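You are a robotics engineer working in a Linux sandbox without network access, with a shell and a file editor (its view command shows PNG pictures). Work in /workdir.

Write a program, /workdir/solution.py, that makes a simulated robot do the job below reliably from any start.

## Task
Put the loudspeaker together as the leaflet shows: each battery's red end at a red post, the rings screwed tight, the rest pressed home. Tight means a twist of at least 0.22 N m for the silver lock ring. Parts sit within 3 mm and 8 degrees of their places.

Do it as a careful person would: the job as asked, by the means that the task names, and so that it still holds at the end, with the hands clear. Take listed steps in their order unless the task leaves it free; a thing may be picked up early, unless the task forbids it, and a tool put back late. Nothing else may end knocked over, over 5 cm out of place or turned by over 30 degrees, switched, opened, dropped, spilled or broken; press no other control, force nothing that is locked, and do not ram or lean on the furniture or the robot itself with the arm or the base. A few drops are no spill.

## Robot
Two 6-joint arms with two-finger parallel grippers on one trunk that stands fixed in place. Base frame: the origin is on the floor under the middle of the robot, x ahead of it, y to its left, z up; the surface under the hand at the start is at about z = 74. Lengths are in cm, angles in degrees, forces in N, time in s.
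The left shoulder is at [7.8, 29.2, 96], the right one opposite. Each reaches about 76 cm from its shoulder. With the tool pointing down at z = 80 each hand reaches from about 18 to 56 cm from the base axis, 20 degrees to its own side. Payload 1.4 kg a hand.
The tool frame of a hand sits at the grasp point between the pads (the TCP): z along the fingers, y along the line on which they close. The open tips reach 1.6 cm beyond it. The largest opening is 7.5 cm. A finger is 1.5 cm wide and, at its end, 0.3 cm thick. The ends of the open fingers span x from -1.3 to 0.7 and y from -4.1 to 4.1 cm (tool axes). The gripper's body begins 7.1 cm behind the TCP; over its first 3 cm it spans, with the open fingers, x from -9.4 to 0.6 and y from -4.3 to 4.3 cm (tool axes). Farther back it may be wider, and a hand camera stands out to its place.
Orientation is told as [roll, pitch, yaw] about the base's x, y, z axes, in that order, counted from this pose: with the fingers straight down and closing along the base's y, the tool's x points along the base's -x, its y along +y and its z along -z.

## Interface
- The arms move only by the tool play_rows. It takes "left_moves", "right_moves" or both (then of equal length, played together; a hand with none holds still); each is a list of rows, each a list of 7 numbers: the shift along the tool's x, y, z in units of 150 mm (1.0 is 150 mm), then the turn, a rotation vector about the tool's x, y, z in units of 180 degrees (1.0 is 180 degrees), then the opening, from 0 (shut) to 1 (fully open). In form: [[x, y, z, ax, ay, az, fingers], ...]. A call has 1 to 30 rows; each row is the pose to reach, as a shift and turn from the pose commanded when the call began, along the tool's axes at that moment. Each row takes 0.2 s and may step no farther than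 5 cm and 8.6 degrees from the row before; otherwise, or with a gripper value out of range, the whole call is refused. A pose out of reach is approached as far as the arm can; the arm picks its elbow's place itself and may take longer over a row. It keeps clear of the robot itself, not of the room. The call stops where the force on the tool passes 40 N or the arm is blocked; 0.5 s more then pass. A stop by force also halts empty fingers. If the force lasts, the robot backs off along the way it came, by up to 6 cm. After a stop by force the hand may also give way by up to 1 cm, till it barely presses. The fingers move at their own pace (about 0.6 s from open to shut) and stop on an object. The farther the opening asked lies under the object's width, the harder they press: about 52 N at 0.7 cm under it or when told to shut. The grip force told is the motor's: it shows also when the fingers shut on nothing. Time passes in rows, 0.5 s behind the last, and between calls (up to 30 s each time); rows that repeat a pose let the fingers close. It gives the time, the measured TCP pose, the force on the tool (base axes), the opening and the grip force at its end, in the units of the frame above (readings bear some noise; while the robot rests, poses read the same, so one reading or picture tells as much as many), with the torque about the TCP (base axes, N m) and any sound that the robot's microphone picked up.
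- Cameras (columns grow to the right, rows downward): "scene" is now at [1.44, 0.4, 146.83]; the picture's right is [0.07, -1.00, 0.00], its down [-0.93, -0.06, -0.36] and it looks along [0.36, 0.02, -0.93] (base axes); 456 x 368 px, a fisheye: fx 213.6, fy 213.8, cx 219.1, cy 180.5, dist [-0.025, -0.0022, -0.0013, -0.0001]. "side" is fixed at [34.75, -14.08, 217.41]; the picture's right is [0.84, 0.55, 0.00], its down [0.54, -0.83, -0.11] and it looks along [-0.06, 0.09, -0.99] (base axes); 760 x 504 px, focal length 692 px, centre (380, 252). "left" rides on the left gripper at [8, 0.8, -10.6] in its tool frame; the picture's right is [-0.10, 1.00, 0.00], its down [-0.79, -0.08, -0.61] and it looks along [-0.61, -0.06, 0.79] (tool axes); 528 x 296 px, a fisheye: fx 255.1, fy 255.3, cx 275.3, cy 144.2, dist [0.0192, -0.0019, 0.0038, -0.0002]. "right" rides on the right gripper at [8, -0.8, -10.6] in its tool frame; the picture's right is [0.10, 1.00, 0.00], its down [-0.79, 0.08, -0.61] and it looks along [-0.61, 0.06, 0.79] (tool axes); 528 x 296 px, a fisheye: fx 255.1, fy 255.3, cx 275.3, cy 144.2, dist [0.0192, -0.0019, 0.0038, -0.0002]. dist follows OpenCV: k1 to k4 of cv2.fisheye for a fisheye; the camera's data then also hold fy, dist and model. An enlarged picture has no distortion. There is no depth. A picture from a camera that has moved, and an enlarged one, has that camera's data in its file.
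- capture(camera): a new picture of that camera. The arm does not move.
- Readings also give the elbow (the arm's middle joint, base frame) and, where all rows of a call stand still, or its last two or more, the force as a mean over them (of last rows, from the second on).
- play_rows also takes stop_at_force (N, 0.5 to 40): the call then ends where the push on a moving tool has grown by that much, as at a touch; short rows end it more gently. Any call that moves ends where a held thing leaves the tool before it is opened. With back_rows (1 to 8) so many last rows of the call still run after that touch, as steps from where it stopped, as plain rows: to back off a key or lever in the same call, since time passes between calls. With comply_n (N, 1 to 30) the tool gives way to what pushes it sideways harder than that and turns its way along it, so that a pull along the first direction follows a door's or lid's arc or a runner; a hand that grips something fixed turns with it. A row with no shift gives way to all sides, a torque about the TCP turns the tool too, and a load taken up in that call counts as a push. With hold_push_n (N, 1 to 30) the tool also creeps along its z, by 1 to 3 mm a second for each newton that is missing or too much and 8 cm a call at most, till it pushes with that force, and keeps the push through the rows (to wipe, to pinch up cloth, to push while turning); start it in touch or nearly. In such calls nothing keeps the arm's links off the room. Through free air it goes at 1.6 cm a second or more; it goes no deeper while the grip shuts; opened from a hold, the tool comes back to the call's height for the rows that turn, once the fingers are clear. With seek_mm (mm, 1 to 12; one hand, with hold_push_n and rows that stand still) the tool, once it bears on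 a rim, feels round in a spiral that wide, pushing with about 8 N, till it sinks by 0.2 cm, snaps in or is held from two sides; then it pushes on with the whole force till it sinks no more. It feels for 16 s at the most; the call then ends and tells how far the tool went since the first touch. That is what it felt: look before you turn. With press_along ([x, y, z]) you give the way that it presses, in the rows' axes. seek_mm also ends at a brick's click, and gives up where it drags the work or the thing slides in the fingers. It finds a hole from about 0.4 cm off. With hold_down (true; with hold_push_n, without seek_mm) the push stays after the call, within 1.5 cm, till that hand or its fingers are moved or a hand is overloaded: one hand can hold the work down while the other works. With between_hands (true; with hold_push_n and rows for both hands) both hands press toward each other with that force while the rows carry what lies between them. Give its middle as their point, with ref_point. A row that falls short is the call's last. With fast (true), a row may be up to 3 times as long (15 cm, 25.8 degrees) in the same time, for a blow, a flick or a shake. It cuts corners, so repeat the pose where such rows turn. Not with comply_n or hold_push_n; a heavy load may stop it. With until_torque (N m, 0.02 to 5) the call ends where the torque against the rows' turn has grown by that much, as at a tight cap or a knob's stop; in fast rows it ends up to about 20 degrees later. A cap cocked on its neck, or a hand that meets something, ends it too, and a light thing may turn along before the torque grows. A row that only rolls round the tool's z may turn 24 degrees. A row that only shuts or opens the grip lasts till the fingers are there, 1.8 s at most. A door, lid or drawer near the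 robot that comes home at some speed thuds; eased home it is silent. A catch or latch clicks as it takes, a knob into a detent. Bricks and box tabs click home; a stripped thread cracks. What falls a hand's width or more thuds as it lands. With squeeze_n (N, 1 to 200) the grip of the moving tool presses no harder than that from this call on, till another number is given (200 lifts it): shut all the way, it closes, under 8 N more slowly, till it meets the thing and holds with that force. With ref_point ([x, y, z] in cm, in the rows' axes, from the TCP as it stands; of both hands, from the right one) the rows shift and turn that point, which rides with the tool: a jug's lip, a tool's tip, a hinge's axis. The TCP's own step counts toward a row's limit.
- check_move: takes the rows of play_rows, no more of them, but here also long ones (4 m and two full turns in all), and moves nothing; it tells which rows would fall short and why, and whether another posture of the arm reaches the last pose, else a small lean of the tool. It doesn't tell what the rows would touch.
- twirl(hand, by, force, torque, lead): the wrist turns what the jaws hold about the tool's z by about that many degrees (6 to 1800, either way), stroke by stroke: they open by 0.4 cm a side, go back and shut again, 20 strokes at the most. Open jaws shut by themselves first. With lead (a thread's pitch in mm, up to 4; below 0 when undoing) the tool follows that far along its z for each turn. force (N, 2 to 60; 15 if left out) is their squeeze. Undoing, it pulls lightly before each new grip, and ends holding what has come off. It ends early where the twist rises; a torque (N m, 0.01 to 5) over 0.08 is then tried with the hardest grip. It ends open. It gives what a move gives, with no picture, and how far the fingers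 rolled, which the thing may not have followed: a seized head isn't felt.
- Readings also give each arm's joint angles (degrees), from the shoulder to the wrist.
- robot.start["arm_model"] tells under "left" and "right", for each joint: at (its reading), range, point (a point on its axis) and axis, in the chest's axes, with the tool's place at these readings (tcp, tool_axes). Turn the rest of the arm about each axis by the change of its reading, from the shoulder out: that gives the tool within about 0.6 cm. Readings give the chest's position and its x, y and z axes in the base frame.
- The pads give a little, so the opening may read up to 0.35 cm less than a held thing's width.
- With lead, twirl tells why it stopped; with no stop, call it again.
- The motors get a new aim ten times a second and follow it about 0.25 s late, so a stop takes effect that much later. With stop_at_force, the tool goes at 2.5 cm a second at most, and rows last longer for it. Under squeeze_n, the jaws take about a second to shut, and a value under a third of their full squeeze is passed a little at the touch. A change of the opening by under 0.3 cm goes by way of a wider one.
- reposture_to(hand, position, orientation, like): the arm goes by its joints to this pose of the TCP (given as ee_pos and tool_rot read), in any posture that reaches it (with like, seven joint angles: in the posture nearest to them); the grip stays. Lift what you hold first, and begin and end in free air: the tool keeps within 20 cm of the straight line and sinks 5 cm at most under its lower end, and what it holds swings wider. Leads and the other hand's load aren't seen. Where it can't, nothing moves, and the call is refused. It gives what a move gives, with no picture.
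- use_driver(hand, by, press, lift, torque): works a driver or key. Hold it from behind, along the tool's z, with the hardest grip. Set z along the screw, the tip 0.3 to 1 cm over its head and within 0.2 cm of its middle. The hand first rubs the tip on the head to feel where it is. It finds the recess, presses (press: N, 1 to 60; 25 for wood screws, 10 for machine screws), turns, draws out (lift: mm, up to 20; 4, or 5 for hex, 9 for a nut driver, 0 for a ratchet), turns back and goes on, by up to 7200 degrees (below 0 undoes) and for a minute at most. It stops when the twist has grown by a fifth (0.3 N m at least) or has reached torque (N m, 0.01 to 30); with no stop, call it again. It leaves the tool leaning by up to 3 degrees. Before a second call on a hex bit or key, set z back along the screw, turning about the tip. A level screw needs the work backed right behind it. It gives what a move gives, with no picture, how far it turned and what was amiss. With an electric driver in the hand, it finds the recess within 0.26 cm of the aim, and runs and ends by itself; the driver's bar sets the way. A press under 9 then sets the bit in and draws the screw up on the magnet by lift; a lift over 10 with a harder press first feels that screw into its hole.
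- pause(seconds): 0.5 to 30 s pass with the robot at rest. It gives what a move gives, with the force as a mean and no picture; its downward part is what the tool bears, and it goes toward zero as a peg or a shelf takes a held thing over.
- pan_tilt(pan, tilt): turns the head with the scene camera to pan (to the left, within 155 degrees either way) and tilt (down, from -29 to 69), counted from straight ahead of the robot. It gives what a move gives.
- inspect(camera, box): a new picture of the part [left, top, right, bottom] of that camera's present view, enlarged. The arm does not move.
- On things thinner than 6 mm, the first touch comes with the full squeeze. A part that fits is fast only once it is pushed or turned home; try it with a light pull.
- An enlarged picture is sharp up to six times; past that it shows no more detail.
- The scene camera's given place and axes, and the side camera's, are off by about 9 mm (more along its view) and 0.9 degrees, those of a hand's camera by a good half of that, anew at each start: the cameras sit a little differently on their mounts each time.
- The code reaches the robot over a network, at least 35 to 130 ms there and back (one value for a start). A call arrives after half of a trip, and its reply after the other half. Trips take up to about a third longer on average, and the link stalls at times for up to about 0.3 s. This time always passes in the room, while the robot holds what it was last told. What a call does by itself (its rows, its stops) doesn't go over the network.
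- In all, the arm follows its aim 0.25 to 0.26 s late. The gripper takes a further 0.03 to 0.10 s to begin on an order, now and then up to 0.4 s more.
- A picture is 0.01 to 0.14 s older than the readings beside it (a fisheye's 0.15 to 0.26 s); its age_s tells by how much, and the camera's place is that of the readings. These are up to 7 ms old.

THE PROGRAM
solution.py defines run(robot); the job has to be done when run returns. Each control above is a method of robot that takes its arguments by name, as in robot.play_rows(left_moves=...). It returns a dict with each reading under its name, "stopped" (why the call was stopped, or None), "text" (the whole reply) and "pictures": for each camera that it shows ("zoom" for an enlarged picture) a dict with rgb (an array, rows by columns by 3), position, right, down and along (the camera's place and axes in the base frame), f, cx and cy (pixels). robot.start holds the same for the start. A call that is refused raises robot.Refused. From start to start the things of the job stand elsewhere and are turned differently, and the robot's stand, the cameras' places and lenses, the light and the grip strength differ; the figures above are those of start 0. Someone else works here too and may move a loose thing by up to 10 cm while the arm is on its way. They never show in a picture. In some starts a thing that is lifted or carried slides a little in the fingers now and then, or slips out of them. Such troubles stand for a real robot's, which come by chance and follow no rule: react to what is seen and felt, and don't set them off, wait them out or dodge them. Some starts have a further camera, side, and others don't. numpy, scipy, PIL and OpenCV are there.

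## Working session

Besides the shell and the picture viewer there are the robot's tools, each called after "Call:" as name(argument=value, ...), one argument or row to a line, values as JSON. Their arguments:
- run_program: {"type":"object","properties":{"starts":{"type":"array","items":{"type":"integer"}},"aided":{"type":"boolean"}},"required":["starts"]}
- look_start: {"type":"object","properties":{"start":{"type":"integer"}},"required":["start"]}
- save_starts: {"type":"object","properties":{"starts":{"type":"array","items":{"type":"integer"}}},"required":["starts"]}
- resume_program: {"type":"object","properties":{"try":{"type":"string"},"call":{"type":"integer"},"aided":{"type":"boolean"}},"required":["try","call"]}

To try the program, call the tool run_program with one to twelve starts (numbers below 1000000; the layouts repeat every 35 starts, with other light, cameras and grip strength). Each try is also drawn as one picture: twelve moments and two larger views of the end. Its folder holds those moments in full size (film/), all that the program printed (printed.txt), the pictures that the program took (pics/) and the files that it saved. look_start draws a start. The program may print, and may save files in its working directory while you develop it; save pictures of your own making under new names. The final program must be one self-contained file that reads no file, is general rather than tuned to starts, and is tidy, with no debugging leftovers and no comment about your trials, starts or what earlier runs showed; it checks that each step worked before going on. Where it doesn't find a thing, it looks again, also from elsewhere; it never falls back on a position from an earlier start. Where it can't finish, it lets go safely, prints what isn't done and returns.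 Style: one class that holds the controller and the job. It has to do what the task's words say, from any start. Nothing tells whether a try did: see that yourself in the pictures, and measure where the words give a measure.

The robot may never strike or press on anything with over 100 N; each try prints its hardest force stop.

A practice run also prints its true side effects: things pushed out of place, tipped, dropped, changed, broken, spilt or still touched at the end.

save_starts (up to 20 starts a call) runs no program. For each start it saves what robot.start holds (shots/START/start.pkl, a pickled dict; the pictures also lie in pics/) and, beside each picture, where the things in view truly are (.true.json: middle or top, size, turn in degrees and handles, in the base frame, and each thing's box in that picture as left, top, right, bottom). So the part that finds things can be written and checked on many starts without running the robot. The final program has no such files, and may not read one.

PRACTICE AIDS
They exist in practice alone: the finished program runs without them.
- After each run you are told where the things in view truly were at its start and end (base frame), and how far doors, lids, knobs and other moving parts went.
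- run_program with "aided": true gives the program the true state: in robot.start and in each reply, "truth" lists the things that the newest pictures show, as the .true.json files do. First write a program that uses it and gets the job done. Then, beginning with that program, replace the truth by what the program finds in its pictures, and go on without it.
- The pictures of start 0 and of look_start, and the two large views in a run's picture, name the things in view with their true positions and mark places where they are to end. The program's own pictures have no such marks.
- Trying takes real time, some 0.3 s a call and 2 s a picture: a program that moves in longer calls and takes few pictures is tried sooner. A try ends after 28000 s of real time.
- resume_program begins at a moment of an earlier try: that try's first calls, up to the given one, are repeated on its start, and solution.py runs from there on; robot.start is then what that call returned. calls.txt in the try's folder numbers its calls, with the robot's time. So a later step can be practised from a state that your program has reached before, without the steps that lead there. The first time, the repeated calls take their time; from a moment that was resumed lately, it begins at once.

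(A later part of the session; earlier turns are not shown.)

```bash
cd /workdir; cat src/70_job.py src/60_handling.py
```

```text
    # ------------------------------------------------------------ the job

    def prepare(self):
        """Clears the view, finds the case and the parts, and calibrates the arms."""
        for arm in self.arms:
            self.park(arm)
        self.find_case()
        case, views = self.case.pose, self.bench_views()
        self.ground = ground_map(case, leaflet_foot(views, case))
        self.steps = [(kind, case @ seat) for kind, spec in PARTS.items() for seat in spec.seats]
        self.steps = [(kind, self.battery_seat(views[1], seat) if kind == 'battery' else seat) for kind, seat in self.steps]
        self.search_bench(views)
        self.remap()
        for arm in self.arms:
            self.calibrate(arm)

    def note_setback(self, setback):
        print(f'Setback: {setback}.')
        for arm in self.arms:
            arm.mishaps += [] if arm.parked else [true_tool(arm)]

    def fetch_early(self):
        """Lays those parts nearer that the growing assembly would shut off."""
        for attempt in range(7):
            behind = [thing for thing in self.things if not thing.seated and self.from_case(thing)[0] > 2]
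            plans = [self.fetch_plan(thing) for thing in behind if self.shut_off_later(thing)]
            plan = min(plans, key=lambda plan: plan.cost, default=None)
            if not plan or not np.isfinite(plan.cost):
                return
            try:
                if self.pick(plan):
                    self.lay_down(plan.arm)
            except Setback as setback:
                self.note_setback(setback)
                self.clear_hands()
                self.doubted = self.doubted if attempt > 1 else []
                self.survey(plan.thing.kind)

    def done(self, kind, seat):
        return any(thing.seated and thing.kind == kind and deviation(kind, thing.pose, seat)[0] < 1 for thing in self.things)

    def lying_in(self, kind, seat):
        """The part, if any, that is in a seat but not yet made fast."""
        return next((thing for thing in self.loose(kind) if nearly_seated(kind, thing.pose, seat)), None)

    def bring(self, kind, seat):
        """Takes a loose part, by stopovers if need be, to its seat and lets it go there."""
        for _ in range(6):
            plan = self.pick(self.choose(kind, seat))
            if plan and plan.final:
                self.insert(plan.arm, seat, plan.place)
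                self.release(plan.arm)
                return plan.thing, plan.arm
            if plan and plan.place is None:
                self.lay_down(plan.arm)
            elif plan:
                self.put_down(plan.arm, plan.place)
        raise Setback(f'the {kind} cannot be brought to its place')

    def secure(self, thing, seat, arm, insist):
        """Presses or screws home a part that lies in its seat, and checks that it sits right.

        With `insist`, a part that is pressed home must also be heard to snap in.
        """
        kind, spec = thing.kind, PARTS[thing.kind]
        if kind != 'battery':
            seat = min(seat @ spec.spins, key=lambda spun: apart(spun, thing.pose)[1])
        if not arm:
            points = apply(seat, shape_of(kind).points)
            above = np.r_[points[:, :2].mean(0), points[:, 2].max() + 1.5]
            arm = self.hover(thing, seat, press(apply(inverse(seat), above), 4.0)).arm
        aside, high, tilt = self.measure_seated(arm, thing, seat)
        if not self.fastened and (aside > 0.6 or tilt > 20 or high > max(spec.entry, 0.5)):
            raise Setback(f'the {kind} is not in its place')
        if kind == 'ring' and not self.fastened:
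            aside, high, tilt = self.measure_seated(self.screw_tight(thing, seat), thing, seat)
        for hard in False, True:
            for spot in spec.presses:
                if not self.fastened:
                    aside, high, tilt = self.measure_seated(self.press_home(thing, seat, spot, hard), thing, seat)
        if not self.fastened and (aside > 0.28 or tilt > 6 or high > 0.25):
            raise Setback(f'the {kind} does not sit right')
        if not self.fastened and spec.presses:
            if insist:
                raise Setback(f'the {kind} has not snapped in')
            print(f'The {kind} sits in its place, but it was not heard to snap in.')
        thing.pose, thing.seated = seat, True
        self.remap()

    def let_go(self, arm):
        """Frees a hand after a setback.  A part that is in its seat stays there; another is laid down."""
        thing = arm.held
        self.ease(arm)
        if thing and arm.width < max(thing.width - 0.9, 0.15):
            self.forget(thing)
            arm.held = thing = None
        if thing:
            pose = true_tool(arm) @ thing.grip
            offs = [deviation(kind, pose, seat) for kind, seat in self.steps if kind == thing.kind]
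            if any(aside < 0.4 and high < PARTS[thing.kind].snug for aside, high, _ in offs):
                return self.release(arm)
        elif not arm.parked:
            self.set_jaws(arm, min(arm.width + 0.5, 7.5))
        if not arm.parked:
            self.withdraw(arm, 3.0)
        if thing:
            self.lay_down(arm)

    def clear_hands(self):
        """Empties and parks both arms, trying again if that is itself interrupted."""
        for arm in sorted(self.arms, key=lambda arm: arm.parked) * 3:
            try:
                if arm.held or not arm.parked:
                    self.let_go(arm)
                    self.park(arm)
            except Setback as setback:
                print(f'While clearing the {arm.name} hand: {setback}.')

    def fit_part(self, kind, seat):
        """One step of the leaflet.  After each setback it looks anew and tries again."""
        tries_in_seat, self.doubted, self.twists, self.fastened = 0, [], [], False
        for arm in self.arms:
            arm.mishaps = []
        for attempt in range(14):
            if self.clock > PATIENCE:
                break
            try:
                if attempt or not self.loose(kind):
                    self.clear_hands()
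                    if not self.lying_in(kind, seat):
                        self.survey(kind)
                thing, arm = self.lying_in(kind, seat), None
                tries_in_seat += bool(thing)
                if not thing or (tries_in_seat % 2 == 0 and kind != 'ring' and not self.fastened):
                    thing, arm = self.bring(kind, seat)
                return self.secure(thing, seat, arm, insist=tries_in_seat < 4)
            except Setback as setback:
                self.note_setback(setback)
        raise Setback(f'giving up on the {kind}')

    def inspect_speaker(self):
        """Checks with the head camera that all outer parts still sit in place.  Tells whether they do."""
        self.clear_hands()
        view, sound = self.head_view(self.case.pose[:3, 3], 14), True
        for thing in [thing for thing in self.things if thing.kind not in ('case', 'battery', 'board', 'woofer')]:
            edges_at = part_edges(thing.kind, thing.pose, [other for other in self.things if other is not thing])
            fit = fit_pose(view, edges_at, thing.pose, covariance(0.15, 2), 0.2, shape_of(thing.kind).middle)
            if fit.support < 0.35 and thing.kind not in ('baffle', 'ring'):
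                self.forget(thing)
                sound = False
        return sound

    def assemble(self):
        try:
            self.prepare()
            self.fetch_early()
            for _ in range(3):
                for kind, seat in self.steps:
                    if not self.done(kind, seat):
                        self.fit_part(kind, seat)
                if self.inspect_speaker():
                    break
        except Setback as setback:
            print(f'Stopping: {setback}.')
        self.clear_hands()
        undone = [kind for kind, seat in self.steps if not self.done(kind, seat)] if self.steps else list(PARTS)
        print(f'Not done: {", ".join(undone)}.' if undone else 'The loudspeaker is assembled.')


def run(robot):
    Assembler(robot).assemble()

    # ------------------------------------------------------------ choosing grasps

    def stances(self, arm, kind, pose, grasps, spare, lifts=(0,), every=1, fine=False):
        """For each grasp of a part at a pose: the least cost, and the spun and lifted pose that has it."""
        spins = PARTS[kind].spins[::every if len(PARTS[kind].spins) > 2 else 1]
        poses = np.array([shift(0, 0, lift) @ pose @ spin for lift in lifts for spin in spins])
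        costs = np.full((len(grasps.tools), len(poses)), np.inf)
        downward = grasps.tools[:, :3, 2] @ poses[:, 2, :3].T < -0.5
        level = np.abs(grasps.tools[:, :3, 1] @ poses[:, 2, :3].T) < 0.6
        for width in np.unique(grasps.widths):
            rows, columns = np.nonzero(downward & level & (grasps.widths == width)[:, None])
            if len(rows):
                costs[rows, columns] = stance_cost(arm, self.maps, poses[columns] @ grasps.tools[rows], width, spare, fine)
        costs += np.repeat(np.array(lifts) * 2 + (np.array(lifts) > 0), len(spins))
        return costs.min(1), poses[costs.argmin(1)]

    def seat_ways(self, arm, kind, seat, grasps):
        """For each grasp: what it costs to put the part in its seat, and the pose at which it is let go."""
        lifts = np.unique(np.linspace(0, PARTS[kind].let_go, 4))
        costs, poses = self.stances(arm, kind, seat, grasps, 0.4, lifts, fine=True)
        crosswise = ((poses @ grasps.tools)[:, :3, 1] @ self.case.pose[:3, 0]) ** 2
        costs = 1.5 * costs + crosswise * shape_of(kind).radius / 2 + end_on_cost(arm, kind, grasps)
        return Record(grasps=grasps, costs=costs, poses=poses, final=np.ones(len(costs), bool))

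    def stopovers(self, thing):
        """Poses in which a part can be laid down on free, flat spots of the bench, or else where it lay."""
        kind, shape = thing.kind, shape_of(thing.kind)
        top, bottom = widened(self.maps[0], min(shape.radius, 4) + 2), -widened(-self.ground, min(shape.radius, 4) + 0.5)
        spots = PLAN_GRID[::4, ::4].reshape(-1, 3)
        spots = spots[((top - bottom)[cells_of(spots)] < 0.2) & (apply(inverse(self.case.pose), spots)[:, 0] > TABLE_EDGE + 7)]
        spots = np.unique([spots[np.linalg.norm(spots[:, :2] - aim, axis=1).argmin()] for aim in HANDY_SPOTS], axis=0)
        poses = []
        for pose in resting_poses(kind, 30):
            foot = apply(pose, shape.points)[:, 2].min()
            if foot > -2.85:
                poses += [shift(x, y, self.ground[cells_of(np.array([x, y]))] - foot) @ pose for x, y, _ in spots]
        footprints = [cells_of(apply(pose, shape.specks)) for pose in poses]
        return np.array([pose for pose, cells in zip(poses, footprints)
                         if self.maps[4][cells].max() - self.ground[cells].min() < MARGINS[4] + 0.2] or [thing.pose])

    def stopover_ways(self, arm, thing, stopovers, grasps):
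        """For each stopover and grasp: the cost of picking up, and the cost and pose of putting down.

        A part may be put down tilted about the jaws' axis, and then drops onto its base or its side:
        by a little, or by more if it is flat or lay on its head.
        """
        flat = thing.kind in FLAT_KINDS
        angles = np.array((0, -13, 13, -26, 26, -39, 39)[:7 if thing.pose[2, 2] < -0.6 else 5 if flat else 3])
        swings = np.array([shift(FINGERTIP) @ turn(Y, degrees) @ shift(-FINGERTIP) for degrees in angles])
        rises = flat * 0.75 * shape_of(thing.kind).high[0] * np.abs(np.sin(np.radians(angles)))
        found = [[self.stances(arm, thing.kind, pose, Record(tools=grasps.tools @ swung, widths=grasps.widths), 0.8, [rise], 2)
                  for pose in stopovers] for swung, rise in zip(swings, rises)]
        costs, poses = (np.array([[item[k] for item in row] for row in found]) for k in (0, 1))
        poses = poses @ (grasps.tools @ swings[:, None] @ np.linalg.inv(grasps.tools))[:, None]
        uprightness, at_rest = poses[..., 2, 2], stopovers[:, None, 2, 2]
        topples = np.where(at_rest > 0.9, flat & (uprightness > 0.85), (uprightness < at_rest - 0.2) & (uprightness > -0.44))
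        steep, odd = np.abs(angles)[:, None, None], np.array([[oddness(thing.kind, pose)] for pose in stopovers])
        putting = np.where((steep < 20) | topples, costs + 3 * np.sqrt(steep / 13) + 60 * odd, np.inf)
        best = putting.argmin(0)
        return costs[0], putting.min(0), np.take_along_axis(poses, best[None, ..., None, None], 0)[0]

    def add_detours(self, thing, ways):
        """Lowers the costs in each arm's ways to a seat by laying the part down and gripping it anew."""
        grasps, stopovers = grasps_of(thing.kind), self.stopovers(thing)
        stopovers = stopovers[stopovers[:, 2, 2] > -0.9]
        tables = [self.stopover_ways(arm, thing, stopovers, grasps) for arm in self.arms]
        for _ in range(3):
            onward = np.min([(picking + grasps.costs + way.costs).min(1) for (picking, _, _), way in zip(tables, ways)], 0)
            for (_, putting, poses), way in zip(tables, ways):
                costs = putting + onward[:, None] + DETOUR
                better = np.flatnonzero(costs.min(0) < way.costs)
                way.costs[better], way.final[better] = costs.min(0)[better], False
                way.poses[better] = poses[costs.argmin(0)[better], better]

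    def grasp_plan(self, arm, thing, way):
        """The cheapest grasp with which an arm can pick a part up and take it on its way."""
        grasps, able = way.grasps, np.flatnonzero(np.isfinite(way.costs))
        if not len(able):
            return Record(cost=np.inf)
        picking, picks = self.stances(arm, thing.kind, thing.pose, Record(tools=grasps.tools[able], widths=grasps.widths[able]), 1.2)
        total = picking + (grasps.costs + way.costs)[able]
        best = able[total.argmin()]
        return Record(cost=total.min(), arm=arm, thing=thing, way=way, grasp=grasps.tools[best], width=grasps.widths[best],
                      spin=inverse(thing.pose) @ picks[total.argmin()], place=way.poses[best], final=way.final[best])

    def best_plan(self, thing, ways):
        return min((self.grasp_plan(arm, thing, way) for arm, way in zip(self.arms, ways)), key=lambda plan: plan.cost)

    def fetch_plan(self, thing):
        """The easiest way to get hold of a part at all, in order to lay it down nearer."""
        self.remap(without=thing)
        stopovers, square, rough = self.stopovers(thing), [], []
        stopovers = stopovers[[oddness(thing.kind, pose) == 0 for pose in stopovers]]
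        for arm in self.arms:
            grasps = grasps_of(thing.kind)
            righting = self.stopover_ways(arm, thing, stopovers, grasps)[1].min(0, initial=14)
            square.append(open_way(grasps, righting / 2))
            grasps = rough_grasps(arm, thing)
            rough.append(open_way(grasps, np.full(len(grasps.tools), 7.0)))
        return min(self.best_plan(thing, square), self.best_plan(thing, rough), key=lambda plan: plan.cost)
< truncated lines 274-360 >
...rm, self.raised(arm, shift(2.0 * way_out(tool)) @ tool, 0), 0.28, 0.6, 4.0, tries=2)
        self.settle(arm, tool, 0.12, 0.09, 2.0)
        grip = inverse(true_tool(arm)) @ thing.pose @ plan.spin
        self.handled.add(thing.kind)
        if not self.pinch(arm, plan.width, rough):
            raise Setback(f'the grip on the {thing.kind} missed')
        arm.held, thing.width, self.fastened = thing, arm.width + 0.15 if rough else plan.width, False
        thing.grip = squared(thing.kind, grip) if rough else shift(0, -(grip @ plan.grasp)[1, 3], 0) @ grip
        self.remap()
        self.withdraw(arm, 2.5)
        self.fix_in_hand(arm)
        return plan

    def release(self, arm):
        thing = arm.held
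        thing.pose, thing.grip, thing.spread = true_tool(arm) @ thing.grip, None, covariance(0.25, 5)
        arm.held = None
        self.set_jaws(arm, min(thing.width + 0.5, 7.5))
        self.withdraw(arm, 2.5)

    def put_down(self, arm, pose):
        """Sets the held part down on the bench and sees how it has come to rest."""
        thing = arm.held
        pose = grounded(thing.kind, pose, self.ground)
        tool, points = pose @ inverse(thing.grip), apply(pose, shape_of(thing.kind).points)
        foot = apply(inverse(tool), points[points[:, 2] < points[:, 2].min() + 0.1].mean(0))
        self.travel(arm, self.raised(arm, tool, 1.5))
        self.settle(arm, shift(0, 0, 1.2) @ tool, 0.3, 0.4, 2.5, foot)
        self.sink(arm, tool, foot, 2.0)
        self.ease(arm)
        self.release(arm)
        thing.pose = grounded(thing.kind, shift(middle_of(thing)) @ nearest_rest(thing.kind, pose), self.ground)
        thing.spread = covariance((0.5, 0.5, 0.05), (2, 2, 8))
        self.withdraw(arm, 2.0)
        self.fix_on_thing(arm, thing, anew=True)

    def lay_down(self, arm):
        """Puts the held part on a handy spot, the right way up if the arm can."""
        thing, shape = arm.held, shape_of(arm.held.kind)
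        self.remap()
        stopovers = self.stopovers(thing)
        _, costs, poses = self.stopover_ways(arm, thing, stopovers, self.present_grasp(arm))
        costs = costs[:, 0] + 100 * np.array([oddness(thing.kind, pose) for pose in stopovers])
        if np.isfinite(costs.min()):
            return self.put_down(arm, poses[costs.argmin(), 0])
        # No rest suits the grip: the part goes down as it hangs from a hand in an easy posture.
        spots = np.unique(np.array([apply(pose, shape.middle) for pose in stopovers]).round(1), axis=0)
        tools = np.vstack([shift(spot + Z) @ ATTITUDES[::7] @ shift(-apply(thing.grip, shape.middle)) for spot in spots])
        self.put_down(arm, tools[stance_cost(arm, self.maps, tools, thing.width, 0.8).argmin()] @ thing.grip)

    # ------------------------------------------------------------ putting in

    def sink(self, arm, goal, point, limit, floor=-np.inf, rim=np.inf, snug=np.inf):
        """Lets the tool down its line in `goal`, pushing harder, up to a limit, whenever it stalls.

        It ends at a snap, at the height `floor`, or early at a stall over the height `rim`.  Stalled
        over `snug`, it wiggles.  Gives the height reached.
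        """
        height, force = (apply(true_tool(arm), point) - apply(goal, point))[2], 0.0
        with suppress(Stopped):
            for _ in range(24):
                if self.fastened or force > limit or height < floor + 0.08:
                    break
                before, height = height, self.bear(arm, goal, point, force, min(0.4, max(height - floor, 0.1)))
                if before - height < 0.1 and not self.fastened:
                    if force >= 2 and height > snug:
                        before, height = height, self.bear(arm, goal, point, force - 1, 0.1, wiggles(1 + force / 3))
                    if force >= 2 and height > rim:
                        break
                    if before - height < 0.15:
                        force += 2 + force // 4
        return height

    def observe(self, arm, seat):
        """Measures the kit and checks the grip in one picture."""
        thing, shape = arm.held, shape_of(arm.held.kind)
        target = apply(seat, shape.middle)
        view = self.hand_view(arm, (target + apply(true_tool(arm) @ thing.grip, shape.middle)) / 2, 12.0)
        fit = self.fit_in_hand(arm, view, False)
        slide, degrees = apart(thing.grip @ shift(shape.middle), fit.pose @ shift(shape.middle))
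        if fit.support < 0.5 or slide > 0.12 or degrees * shape.radius > 8:
            self.fix_in_hand(arm)
        self.locate_hand(arm, view, target)

    def insert(self, arm, seat, place):
        """Sets the held part in its seat, or as far in as the fingers can follow it."""
        thing, spec, shape = arm.held, PARTS[arm.held.kind], shape_of(arm.held.kind)
        way = self.seat_ways(arm, thing.kind, seat, self.present_grasp(arm))
        place = way.poses[0] if np.isfinite(way.costs[0]) else place
        lift = max((apply(place, shape.middle) - apply(seat, shape.middle))[2].round(2), 0)
        seat, aside = shift(0, 0, -lift) @ place, np.zeros(3)
        target = apply(seat, shape.middle) * [1, 1, 0] + apply(seat, shape.points)[:, 2].min() * Z
        foot = apply(inverse(seat), target)

        def tool_at(height):
            return shift(aside + height * Z) @ seat @ inverse(thing.grip)

        def offset():
            return apply(true_tool(arm) @ thing.grip, foot) - target

        def lined_up():
            """Settles where the shoulder alone will lower the part to its hole, and checks that by sight."""
            degrees = min(2.0, 9 / shape.radius), min(2.0, 9 / shape.radius), spec.twist
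            for _ in range(3):
                goal = swung_up(arm, tool_at(spec.mouth), 0.8 + spec.entry - spec.mouth)
                self.settle(arm, goal, 0.04, 0.4, degrees, apply(thing.grip, foot))
                before = offset()
                self.observe(arm, seat)
                if length((offset() - before) * [1, 1, 0.3]) < 0.07:
                    break
            goal = swung_up(arm, tool_at(spec.mouth), offset()[2] - aside[2] - spec.mouth)
            return length(motion_between(apply(thing.grip, foot), goal, true_tool(arm))[:2]) < 0.3

        self.travel(arm, self.raised(arm, tool_at(spec.entry), 1.4))
        self.observe(arm, seat)
        for ahead, across in NUDGES:
            sight = unit(target - (true_tool(arm) @ arm.mount)[:3, 3])
            aside += ahead * unit(sight * [1, 1, 0]) + across * unit(np.cross(Z, sight))
            if not (lined_up() or lined_up()):
                raise Setback(f'the {thing.kind} cannot be lined up')
            self.lower(arm, offset()[2] - aside[2] - spec.mouth + min(0.45, spec.mouth - lift))
            height = self.sink(arm, tool_at(0), apply(thing.grip, foot), spec.push, lift or -np.inf,
                               max(spec.mouth - 0.25, 0.5), spec.snug)
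            self.ease(arm, 1.5 * self.fastened)
            if self.fastened:
                return
            self.observe(arm, seat)
            if min(offset()[2], height + 0.15) < max(spec.snug, lift + 0.15) and length(offset()[:2]) < 0.45:
                return
            # The height at which the part stalled is known, so it tells the pictures' error along their sight.
            error = min(offset()[2] - spec.entry, offset()[2] - spec.mouth, key=abs)
            aside = sight * sight[2] / (sight[2] ** 2 + 0.45) * error * (abs(error) < 0.3)
            self.follow(arm, self.line(arm, shift(0, 0, spec.entry + 1.2 - offset()[2]) @ true_tool(arm), 3.0))
            self.renew_command(arm)
        raise Setback(f'the {thing.kind} does not go in')

    def measure_seated(self, arm, thing, seat):
        """Looks at a part that should be in its seat.  Gives how far it is aside, too high and tilted."""
        kind, shape, point = thing.kind, shape_of(thing.kind), middle_of(thing)
        view = self.hand_view(arm, point, 12.0)
        self.locate_hand(arm, view, point)
        view = self.hand_view(arm, point, shape.radius + 1.0) if shape.radius < 5 else view
        view.pose = true_tool(arm) @ arm.mount
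        edges_at = part_edges(kind, seat, self.seated())
        starts = [thing.pose] + [shift(0, 0, height) @ seat for height in (0, 0.35, 0.7)]
        fit = best_fit(view, edges_at, starts, covariance((0.1, 0.1, 0.3), 3), 0.15, shape.middle, seat, 0.7)
        if fit.support < 0.6:
            starts = [fit.pose, *leanings(kind, shift(0, 0, 0.4) @ seat, min(12, 40 / shape.radius))]
            fit = best_fit(view, edges_at, starts, covariance((0.2, 0.2, 0.4), 8), 0.15, shape.middle, seat, 0.7)
        if fit.support > 0.45:
            thing.pose = fit.pose
        elif not self.fastened and fit.length > 3 * shape.radius:
            self.forget(thing)
            raise Setback(f'the {kind} is not in its place')
        return deviation(kind, thing.pose, seat)

    # ------------------------------------------------------------ pressing home

    def press_plan(self, arm, pose, spot):
        """The easiest pose in which the fingertips of an arm rest on a spot of a part."""
        tools = ATTITUDES.copy()
        if spot.closing is not None:
            tools = tools[np.abs(tools[:, :3, 1] @ pose[:3, :3] @ spot.closing) > 0.96]
        tools[:, :3, 3] = apply(pose, spot.point) - tools[:, :3, :3] @ FINGERTIP
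        costs = stance_cost(arm, self.maps, tools, spot.opening, 0, fine=True)
        costs += np.abs(tools[:, 2, 1]) * 10 * min(spot.opening, 1)
        return Record(cost=costs.min() + 2 * arm.parked, arm=arm, tool=tools[costs.argmin()])

    def hover(self, thing, seat, spot):
        """Brings the handier arm's fingertips over a spot of a part in its seat.  Gives the plan for pressing there."""
        self.remap(without=thing)
        plan = min((self.press_plan(arm, seat, spot) for arm in self.arms), key=lambda plan: plan.cost)
        self.remap()
        if not np.isfinite(plan.cost):
            raise Setback(f'the {thing.kind} cannot be reached in its place')
        plan.proud = max(deviation(thing.kind, thing.pose, seat)[1], 0)
        self.engage(plan.arm)
        self.travel(plan.arm, self.raised(plan.arm, plan.tool, plan.proud + 1.5), spot.opening)
        return plan

    def press_home(self, thing, seat, spot, hard):
        """Pushes a part down with the fingertips till it snaps in; if `hard`, with wiggles.  Gives the arm that did it."""
        plan, point = self.hover(thing, seat, spot), apply(seat, spot.point)
        arm = plan.arm
        self.locate_hand(arm, self.hand_view(arm, point, 12), point)
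        self.settle(arm, swung_up(arm, shift(0, 0, plan.proud) @ plan.tool, 0.7), 0.08, 0.35, 3, FINGERTIP)
        self.lower(arm, 1.1)
        self.sink(arm, plan.tool, FINGERTIP, 20 if hard else 14, -0.7, snug=-np.inf if hard else np.inf)
        self.ease(arm)
        self.withdraw(arm, 2.5)
        return arm

    # ------------------------------------------------------------ screwing

    def screw_plan(self, arm, seat):
        """The run of tool poses, clockwise round a ring, with which an arm turns it farthest."""
        grasps, best = grasps_of('ring'), Record(cost=np.inf)
        poses = shift(seat[:3, 3]) @ np.array([turn(Z, degrees) for degrees in range(176, -180, -SCREW_STEP)])
        for grasp, cost in zip(grasps.tools, grasps.costs):
            if grasp[2, 2] < -0.55 and grasp[2, 0] < 0.05 and apply(grasp, FINGERTIP)[2] > 0.3:
                costs = stance_cost(arm, self.maps, poses @ grasp, 5.6, 1.6)
                for count in range(4, 19):
                    runs = np.convolve(np.minimum(costs, 1e6), np.ones(count) / count, 'valid') + cost + 30 / count
                    if runs.min() + arm.parked < min(best.cost, 1e3):
                        tools = shift(0, 0, 0.2) @ poses[runs.argmin():][:count] @ grasp
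                        best = Record(cost=runs.min() + arm.parked, arm=arm, tools=tools)
        return best

    def grip_ring(self, arm, tool, squeeze):
        self.settle(arm, tool, 0.3, 0.25, 3, tries=1)
        self.set_jaws(arm, 0.0, 0.0, 0.0, 0.0, squeeze_n=squeeze)
        if not 5.0 < arm.width < 5.9:
            raise Setback('the grip on the ring missed')

    def turn_ring(self, arm, tools):
        """Takes the gripping hand through poses.  Gives the twist (N m) that the wrist bears at the end."""
        self.follow(arm, tools, rest=2, free=False)
        lag = solve_joints(arm.name, arm.command) - arm.joints - lead_of(arm, arm.joints, arm.way)
        return lag[5] * STIFFNESS[5] / tools[-1][2, 2]

    def leave_ring(self, arm):
        self.ease(arm)
        self.set_jaws(arm, 7.2, 7.2)

    def run_down(self, arm, tools):
        """A long stroke with a light grip, which slips before the thread is in danger.  Gives its twist."""
        twist_at_end = TIGHT
        self.grip_ring(arm, tools[0], 13)
        with suppress(Stopped):
            twist_at_end = self.turn_ring(arm, shift(0, 0, -0.15) @ tools[1:])
        self.leave_ring(arm)
        self.follow(arm, tools[::-1], rest=1)
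        return twist_at_end

    def tighten(self, arm, tool, centre, wanted):
        """A short stroke in small steps with a hard grip.  Tells whether the wanted twist was reached."""
        self.grip_ring(arm, tool, 45)
        start, degrees, borne = true_tool(arm), 0.0, 0.0
        while borne < wanted and degrees < 3 * SCREW_STEP:
            degrees += np.clip((wanted - borne) / 0.06, 1.5, 4)
            borne = self.turn_ring(arm, [motion_about(centre, np.radians([0, 0, 0, 0, 0, -degrees])) @ start])
        self.leave_ring(arm)
        return borne >= wanted

    def screw_tight(self, ring, seat):
        """Runs a ring down its thread and tightens it.  Gives the arm that did it."""
        self.remap(without=ring)
        plan = min((self.screw_plan(arm, seat) for arm in self.arms), key=lambda plan: plan.cost)
        self.remap()
        if not np.isfinite(plan.cost):
            raise Setback('the ring cannot be turned')
        arm, centre, stroke = plan.arm, seat[:3, 3], SCREW_STEP * (len(plan.tools) - 1)
        self.engage(arm)
        for tool in plan.tools[-1], plan.tools[0]:
            self.travel(arm, self.raised(arm, tool, 2.2), 7.2)
            self.locate_hand(arm, self.hand_view(arm, centre, 12), centre)
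        for _ in range(3 + 2 * THREAD // stroke):
            self.twists.append(self.run_down(arm, plan.tools))
            free, turned = np.clip(np.median(self.twists[:4]), 0.08, 0.2), stroke * len(self.twists)
            if turned > THREAD + 40 or (turned > THREAD / 2 and self.twists[-1] > free + 0.15):
                if self.tighten(arm, plan.tools[0], centre, free + TIGHT):
                    self.fastened = True
                    self.withdraw(arm, 2.5)
                    return arm
        raise Setback('the ring does not get tight')
```

```bash
cd /workdir; sed -n 96,192p src/60_handling.py
```

```text
            grasps = grasps_of(thing.kind)
            righting = self.stopover_ways(arm, thing, stopovers, grasps)[1].min(0, initial=14)
            square.append(open_way(grasps, righting / 2))
            grasps = rough_grasps(arm, thing)
            rough.append(open_way(grasps, np.full(len(grasps.tools), 7.0)))
        return min(self.best_plan(thing, square), self.best_plan(thing, rough), key=lambda plan: plan.cost)

    def neighbours(self, thing):
        """The loose parts that lie close enough to a part to be in the fingers' way, the nearest first."""
        def gap(other):
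            return length(middle_of(other) - middle_of(thing)) - shape_of(other.kind).radius - shape_of(thing.kind).radius
        return sorted((other for other in self.things if not other.seated and other is not thing and gap(other) < 2.5), key=gap)

    def choose(self, kind, seat):
        """The best plan for bringing a loose part of a kind to a seat, or else for clearing the way to one.

        A part that lies on the case goes first.
        """
        grasps, plans = grasps_of(kind), []
        if not self.loose(kind):
            raise Setback(f'no {kind} is in sight')
        others = [other for name, other in self.steps if name == kind and other is not seat and not self.done(kind, other)]
        on_case = [thing for thing in self.loose(kind) if np.all(np.abs(self.from_case(thing)[:2]) < [3, 12.5])]
        for thing in on_case or self.loose(kind):
            self.remap(without=thing)
            ways = [self.seat_ways(arm, kind, seat, grasps) for arm in self.arms]
            plan = self.best_plan(thing, ways)
            elsewhere = [self.best_plan(thing, [self.seat_ways(arm, kind, other, grasps) for arm in self.arms]).cost
                         for other in others]
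            plan.thing, plan.ways, plan.regret = thing, ways, min(plan.cost, 35) - min([*elsewhere, 35])
            plans.append(plan)
        for plan in sorted(plans, key=lambda plan: plan.regret):
            if plan.cost > 2 * DETOUR:
                fetch = self.fetch_plan(plan.thing)
                if not np.isfinite(fetch.cost):
                    continue
                if not fetch.way.grasps.rough and plan.cost > fetch.cost + DETOUR + 4:
                    self.add_detours(plan.thing, plan.ways)
                    plan = self.best_plan(plan.thing, plan.ways)
                return plan if plan.cost < fetch.cost + 6 * DETOUR else fetch
            return plan
        for neighbour in [other for plan in plans for other in self.neighbours(plan.thing)]:
            fetch = self.fetch_plan(neighbour)
            if np.isfinite(fetch.cost):
                return fetch
        self.doubted += [(kind, middle_of(thing)) for thing in self.loose(kind)]
        raise Setback(f'the {kind} cannot be gripped as it lies')

    def shut_off_later(self, thing):
        """Tells whether a part will be much harder to reach once the steps before its own are done."""
        last = max(index for index, (kind, _) in enumerate(self.steps) if kind == thing.kind)
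        built = [new_thing(kind, seat) for kind, seat in self.steps[:last]]
        gone = {kind for kind, _ in self.steps[:last]} - {thing.kind}
        others, costs = [other for other in self.things if other is not thing], []
        for things in others, built + [other for other in others if other.kind not in gone]:
            self.maps = relief(self.ground, things)
            costs.append(min(self.stances(arm, thing.kind, thing.pose, grasps_of(thing.kind), 1.2)[0].min() for arm in self.arms))
        self.remap()
        return costs[1] >= costs[0] + 3.5

    def present_grasp(self, arm):
        return Record(tools=inverse(arm.held.grip)[None], widths=np.array([arm.held.width]))

    # ------------------------------------------------------------ picking up and putting down

    def pinch(self, arm, width, rough):
        """Shuts the jaws on a part, gently first so that it can settle between them.  Tells whether they hold it."""
        for squeeze, openings in (8, (width + 0.4, width + 0.4, width, 0.0, 0.0)), (200, (0.0, 0.0)):
            self.set_jaws(arm, *openings, squeeze_n=squeeze)
            if not max(width - 0.6 - 2.5 * rough, 0.15) < arm.width < width + 0.3 + 0.3 * rough:
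                self.set_jaws(arm, min(width + 1.2, 7.5))
                return False
        return True

    def pick(self, plan):
        """Picks a part up.  Gives the plan as it was revised at close sight, or None if the part needs another."""
        arm, thing = plan.arm, plan.thing
        self.remap()
        self.engage(arm)
        self.travel(arm, self.raised(arm, thing.pose @ plan.spin @ plan.grasp, 5.0), min(plan.width + 2.0, 7.5))
        self.fix_on_thing(arm, thing, anew=True)
        self.remap(without=thing)
        expected, plan = plan.cost, self.grasp_plan(arm, thing, plan.way)
        if plan.cost > expected + DETOUR:
            return None
        self.remap()
        planned = thing.pose @ plan.spin @ plan.grasp
        self.travel(arm, self.raised(arm, shift(2.4 * way_out(planned)) @ planned, 0), min(plan.width + 1.2, 7.5))
        self.fix_on_thing(arm, thing)
        tool, rough = thing.pose @ plan.spin @ plan.grasp, plan.way.grasps.rough
        if apart(tool, planned)[1] > 15:
            return None
        self.settle(arm, self.raised(arm, shift(2.0 * way_out(tool)) @ tool, 0), 0.28, 0.6, 4.0, tries=2)
        self.settle(arm, tool, 0.12, 0.09, 2.0)
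        grip = inverse(true_tool(arm)) @ thing.pose @ plan.spin
        self.handled.add(thing.kind)
        if not self.pinch(arm, plan.width, rough):
```

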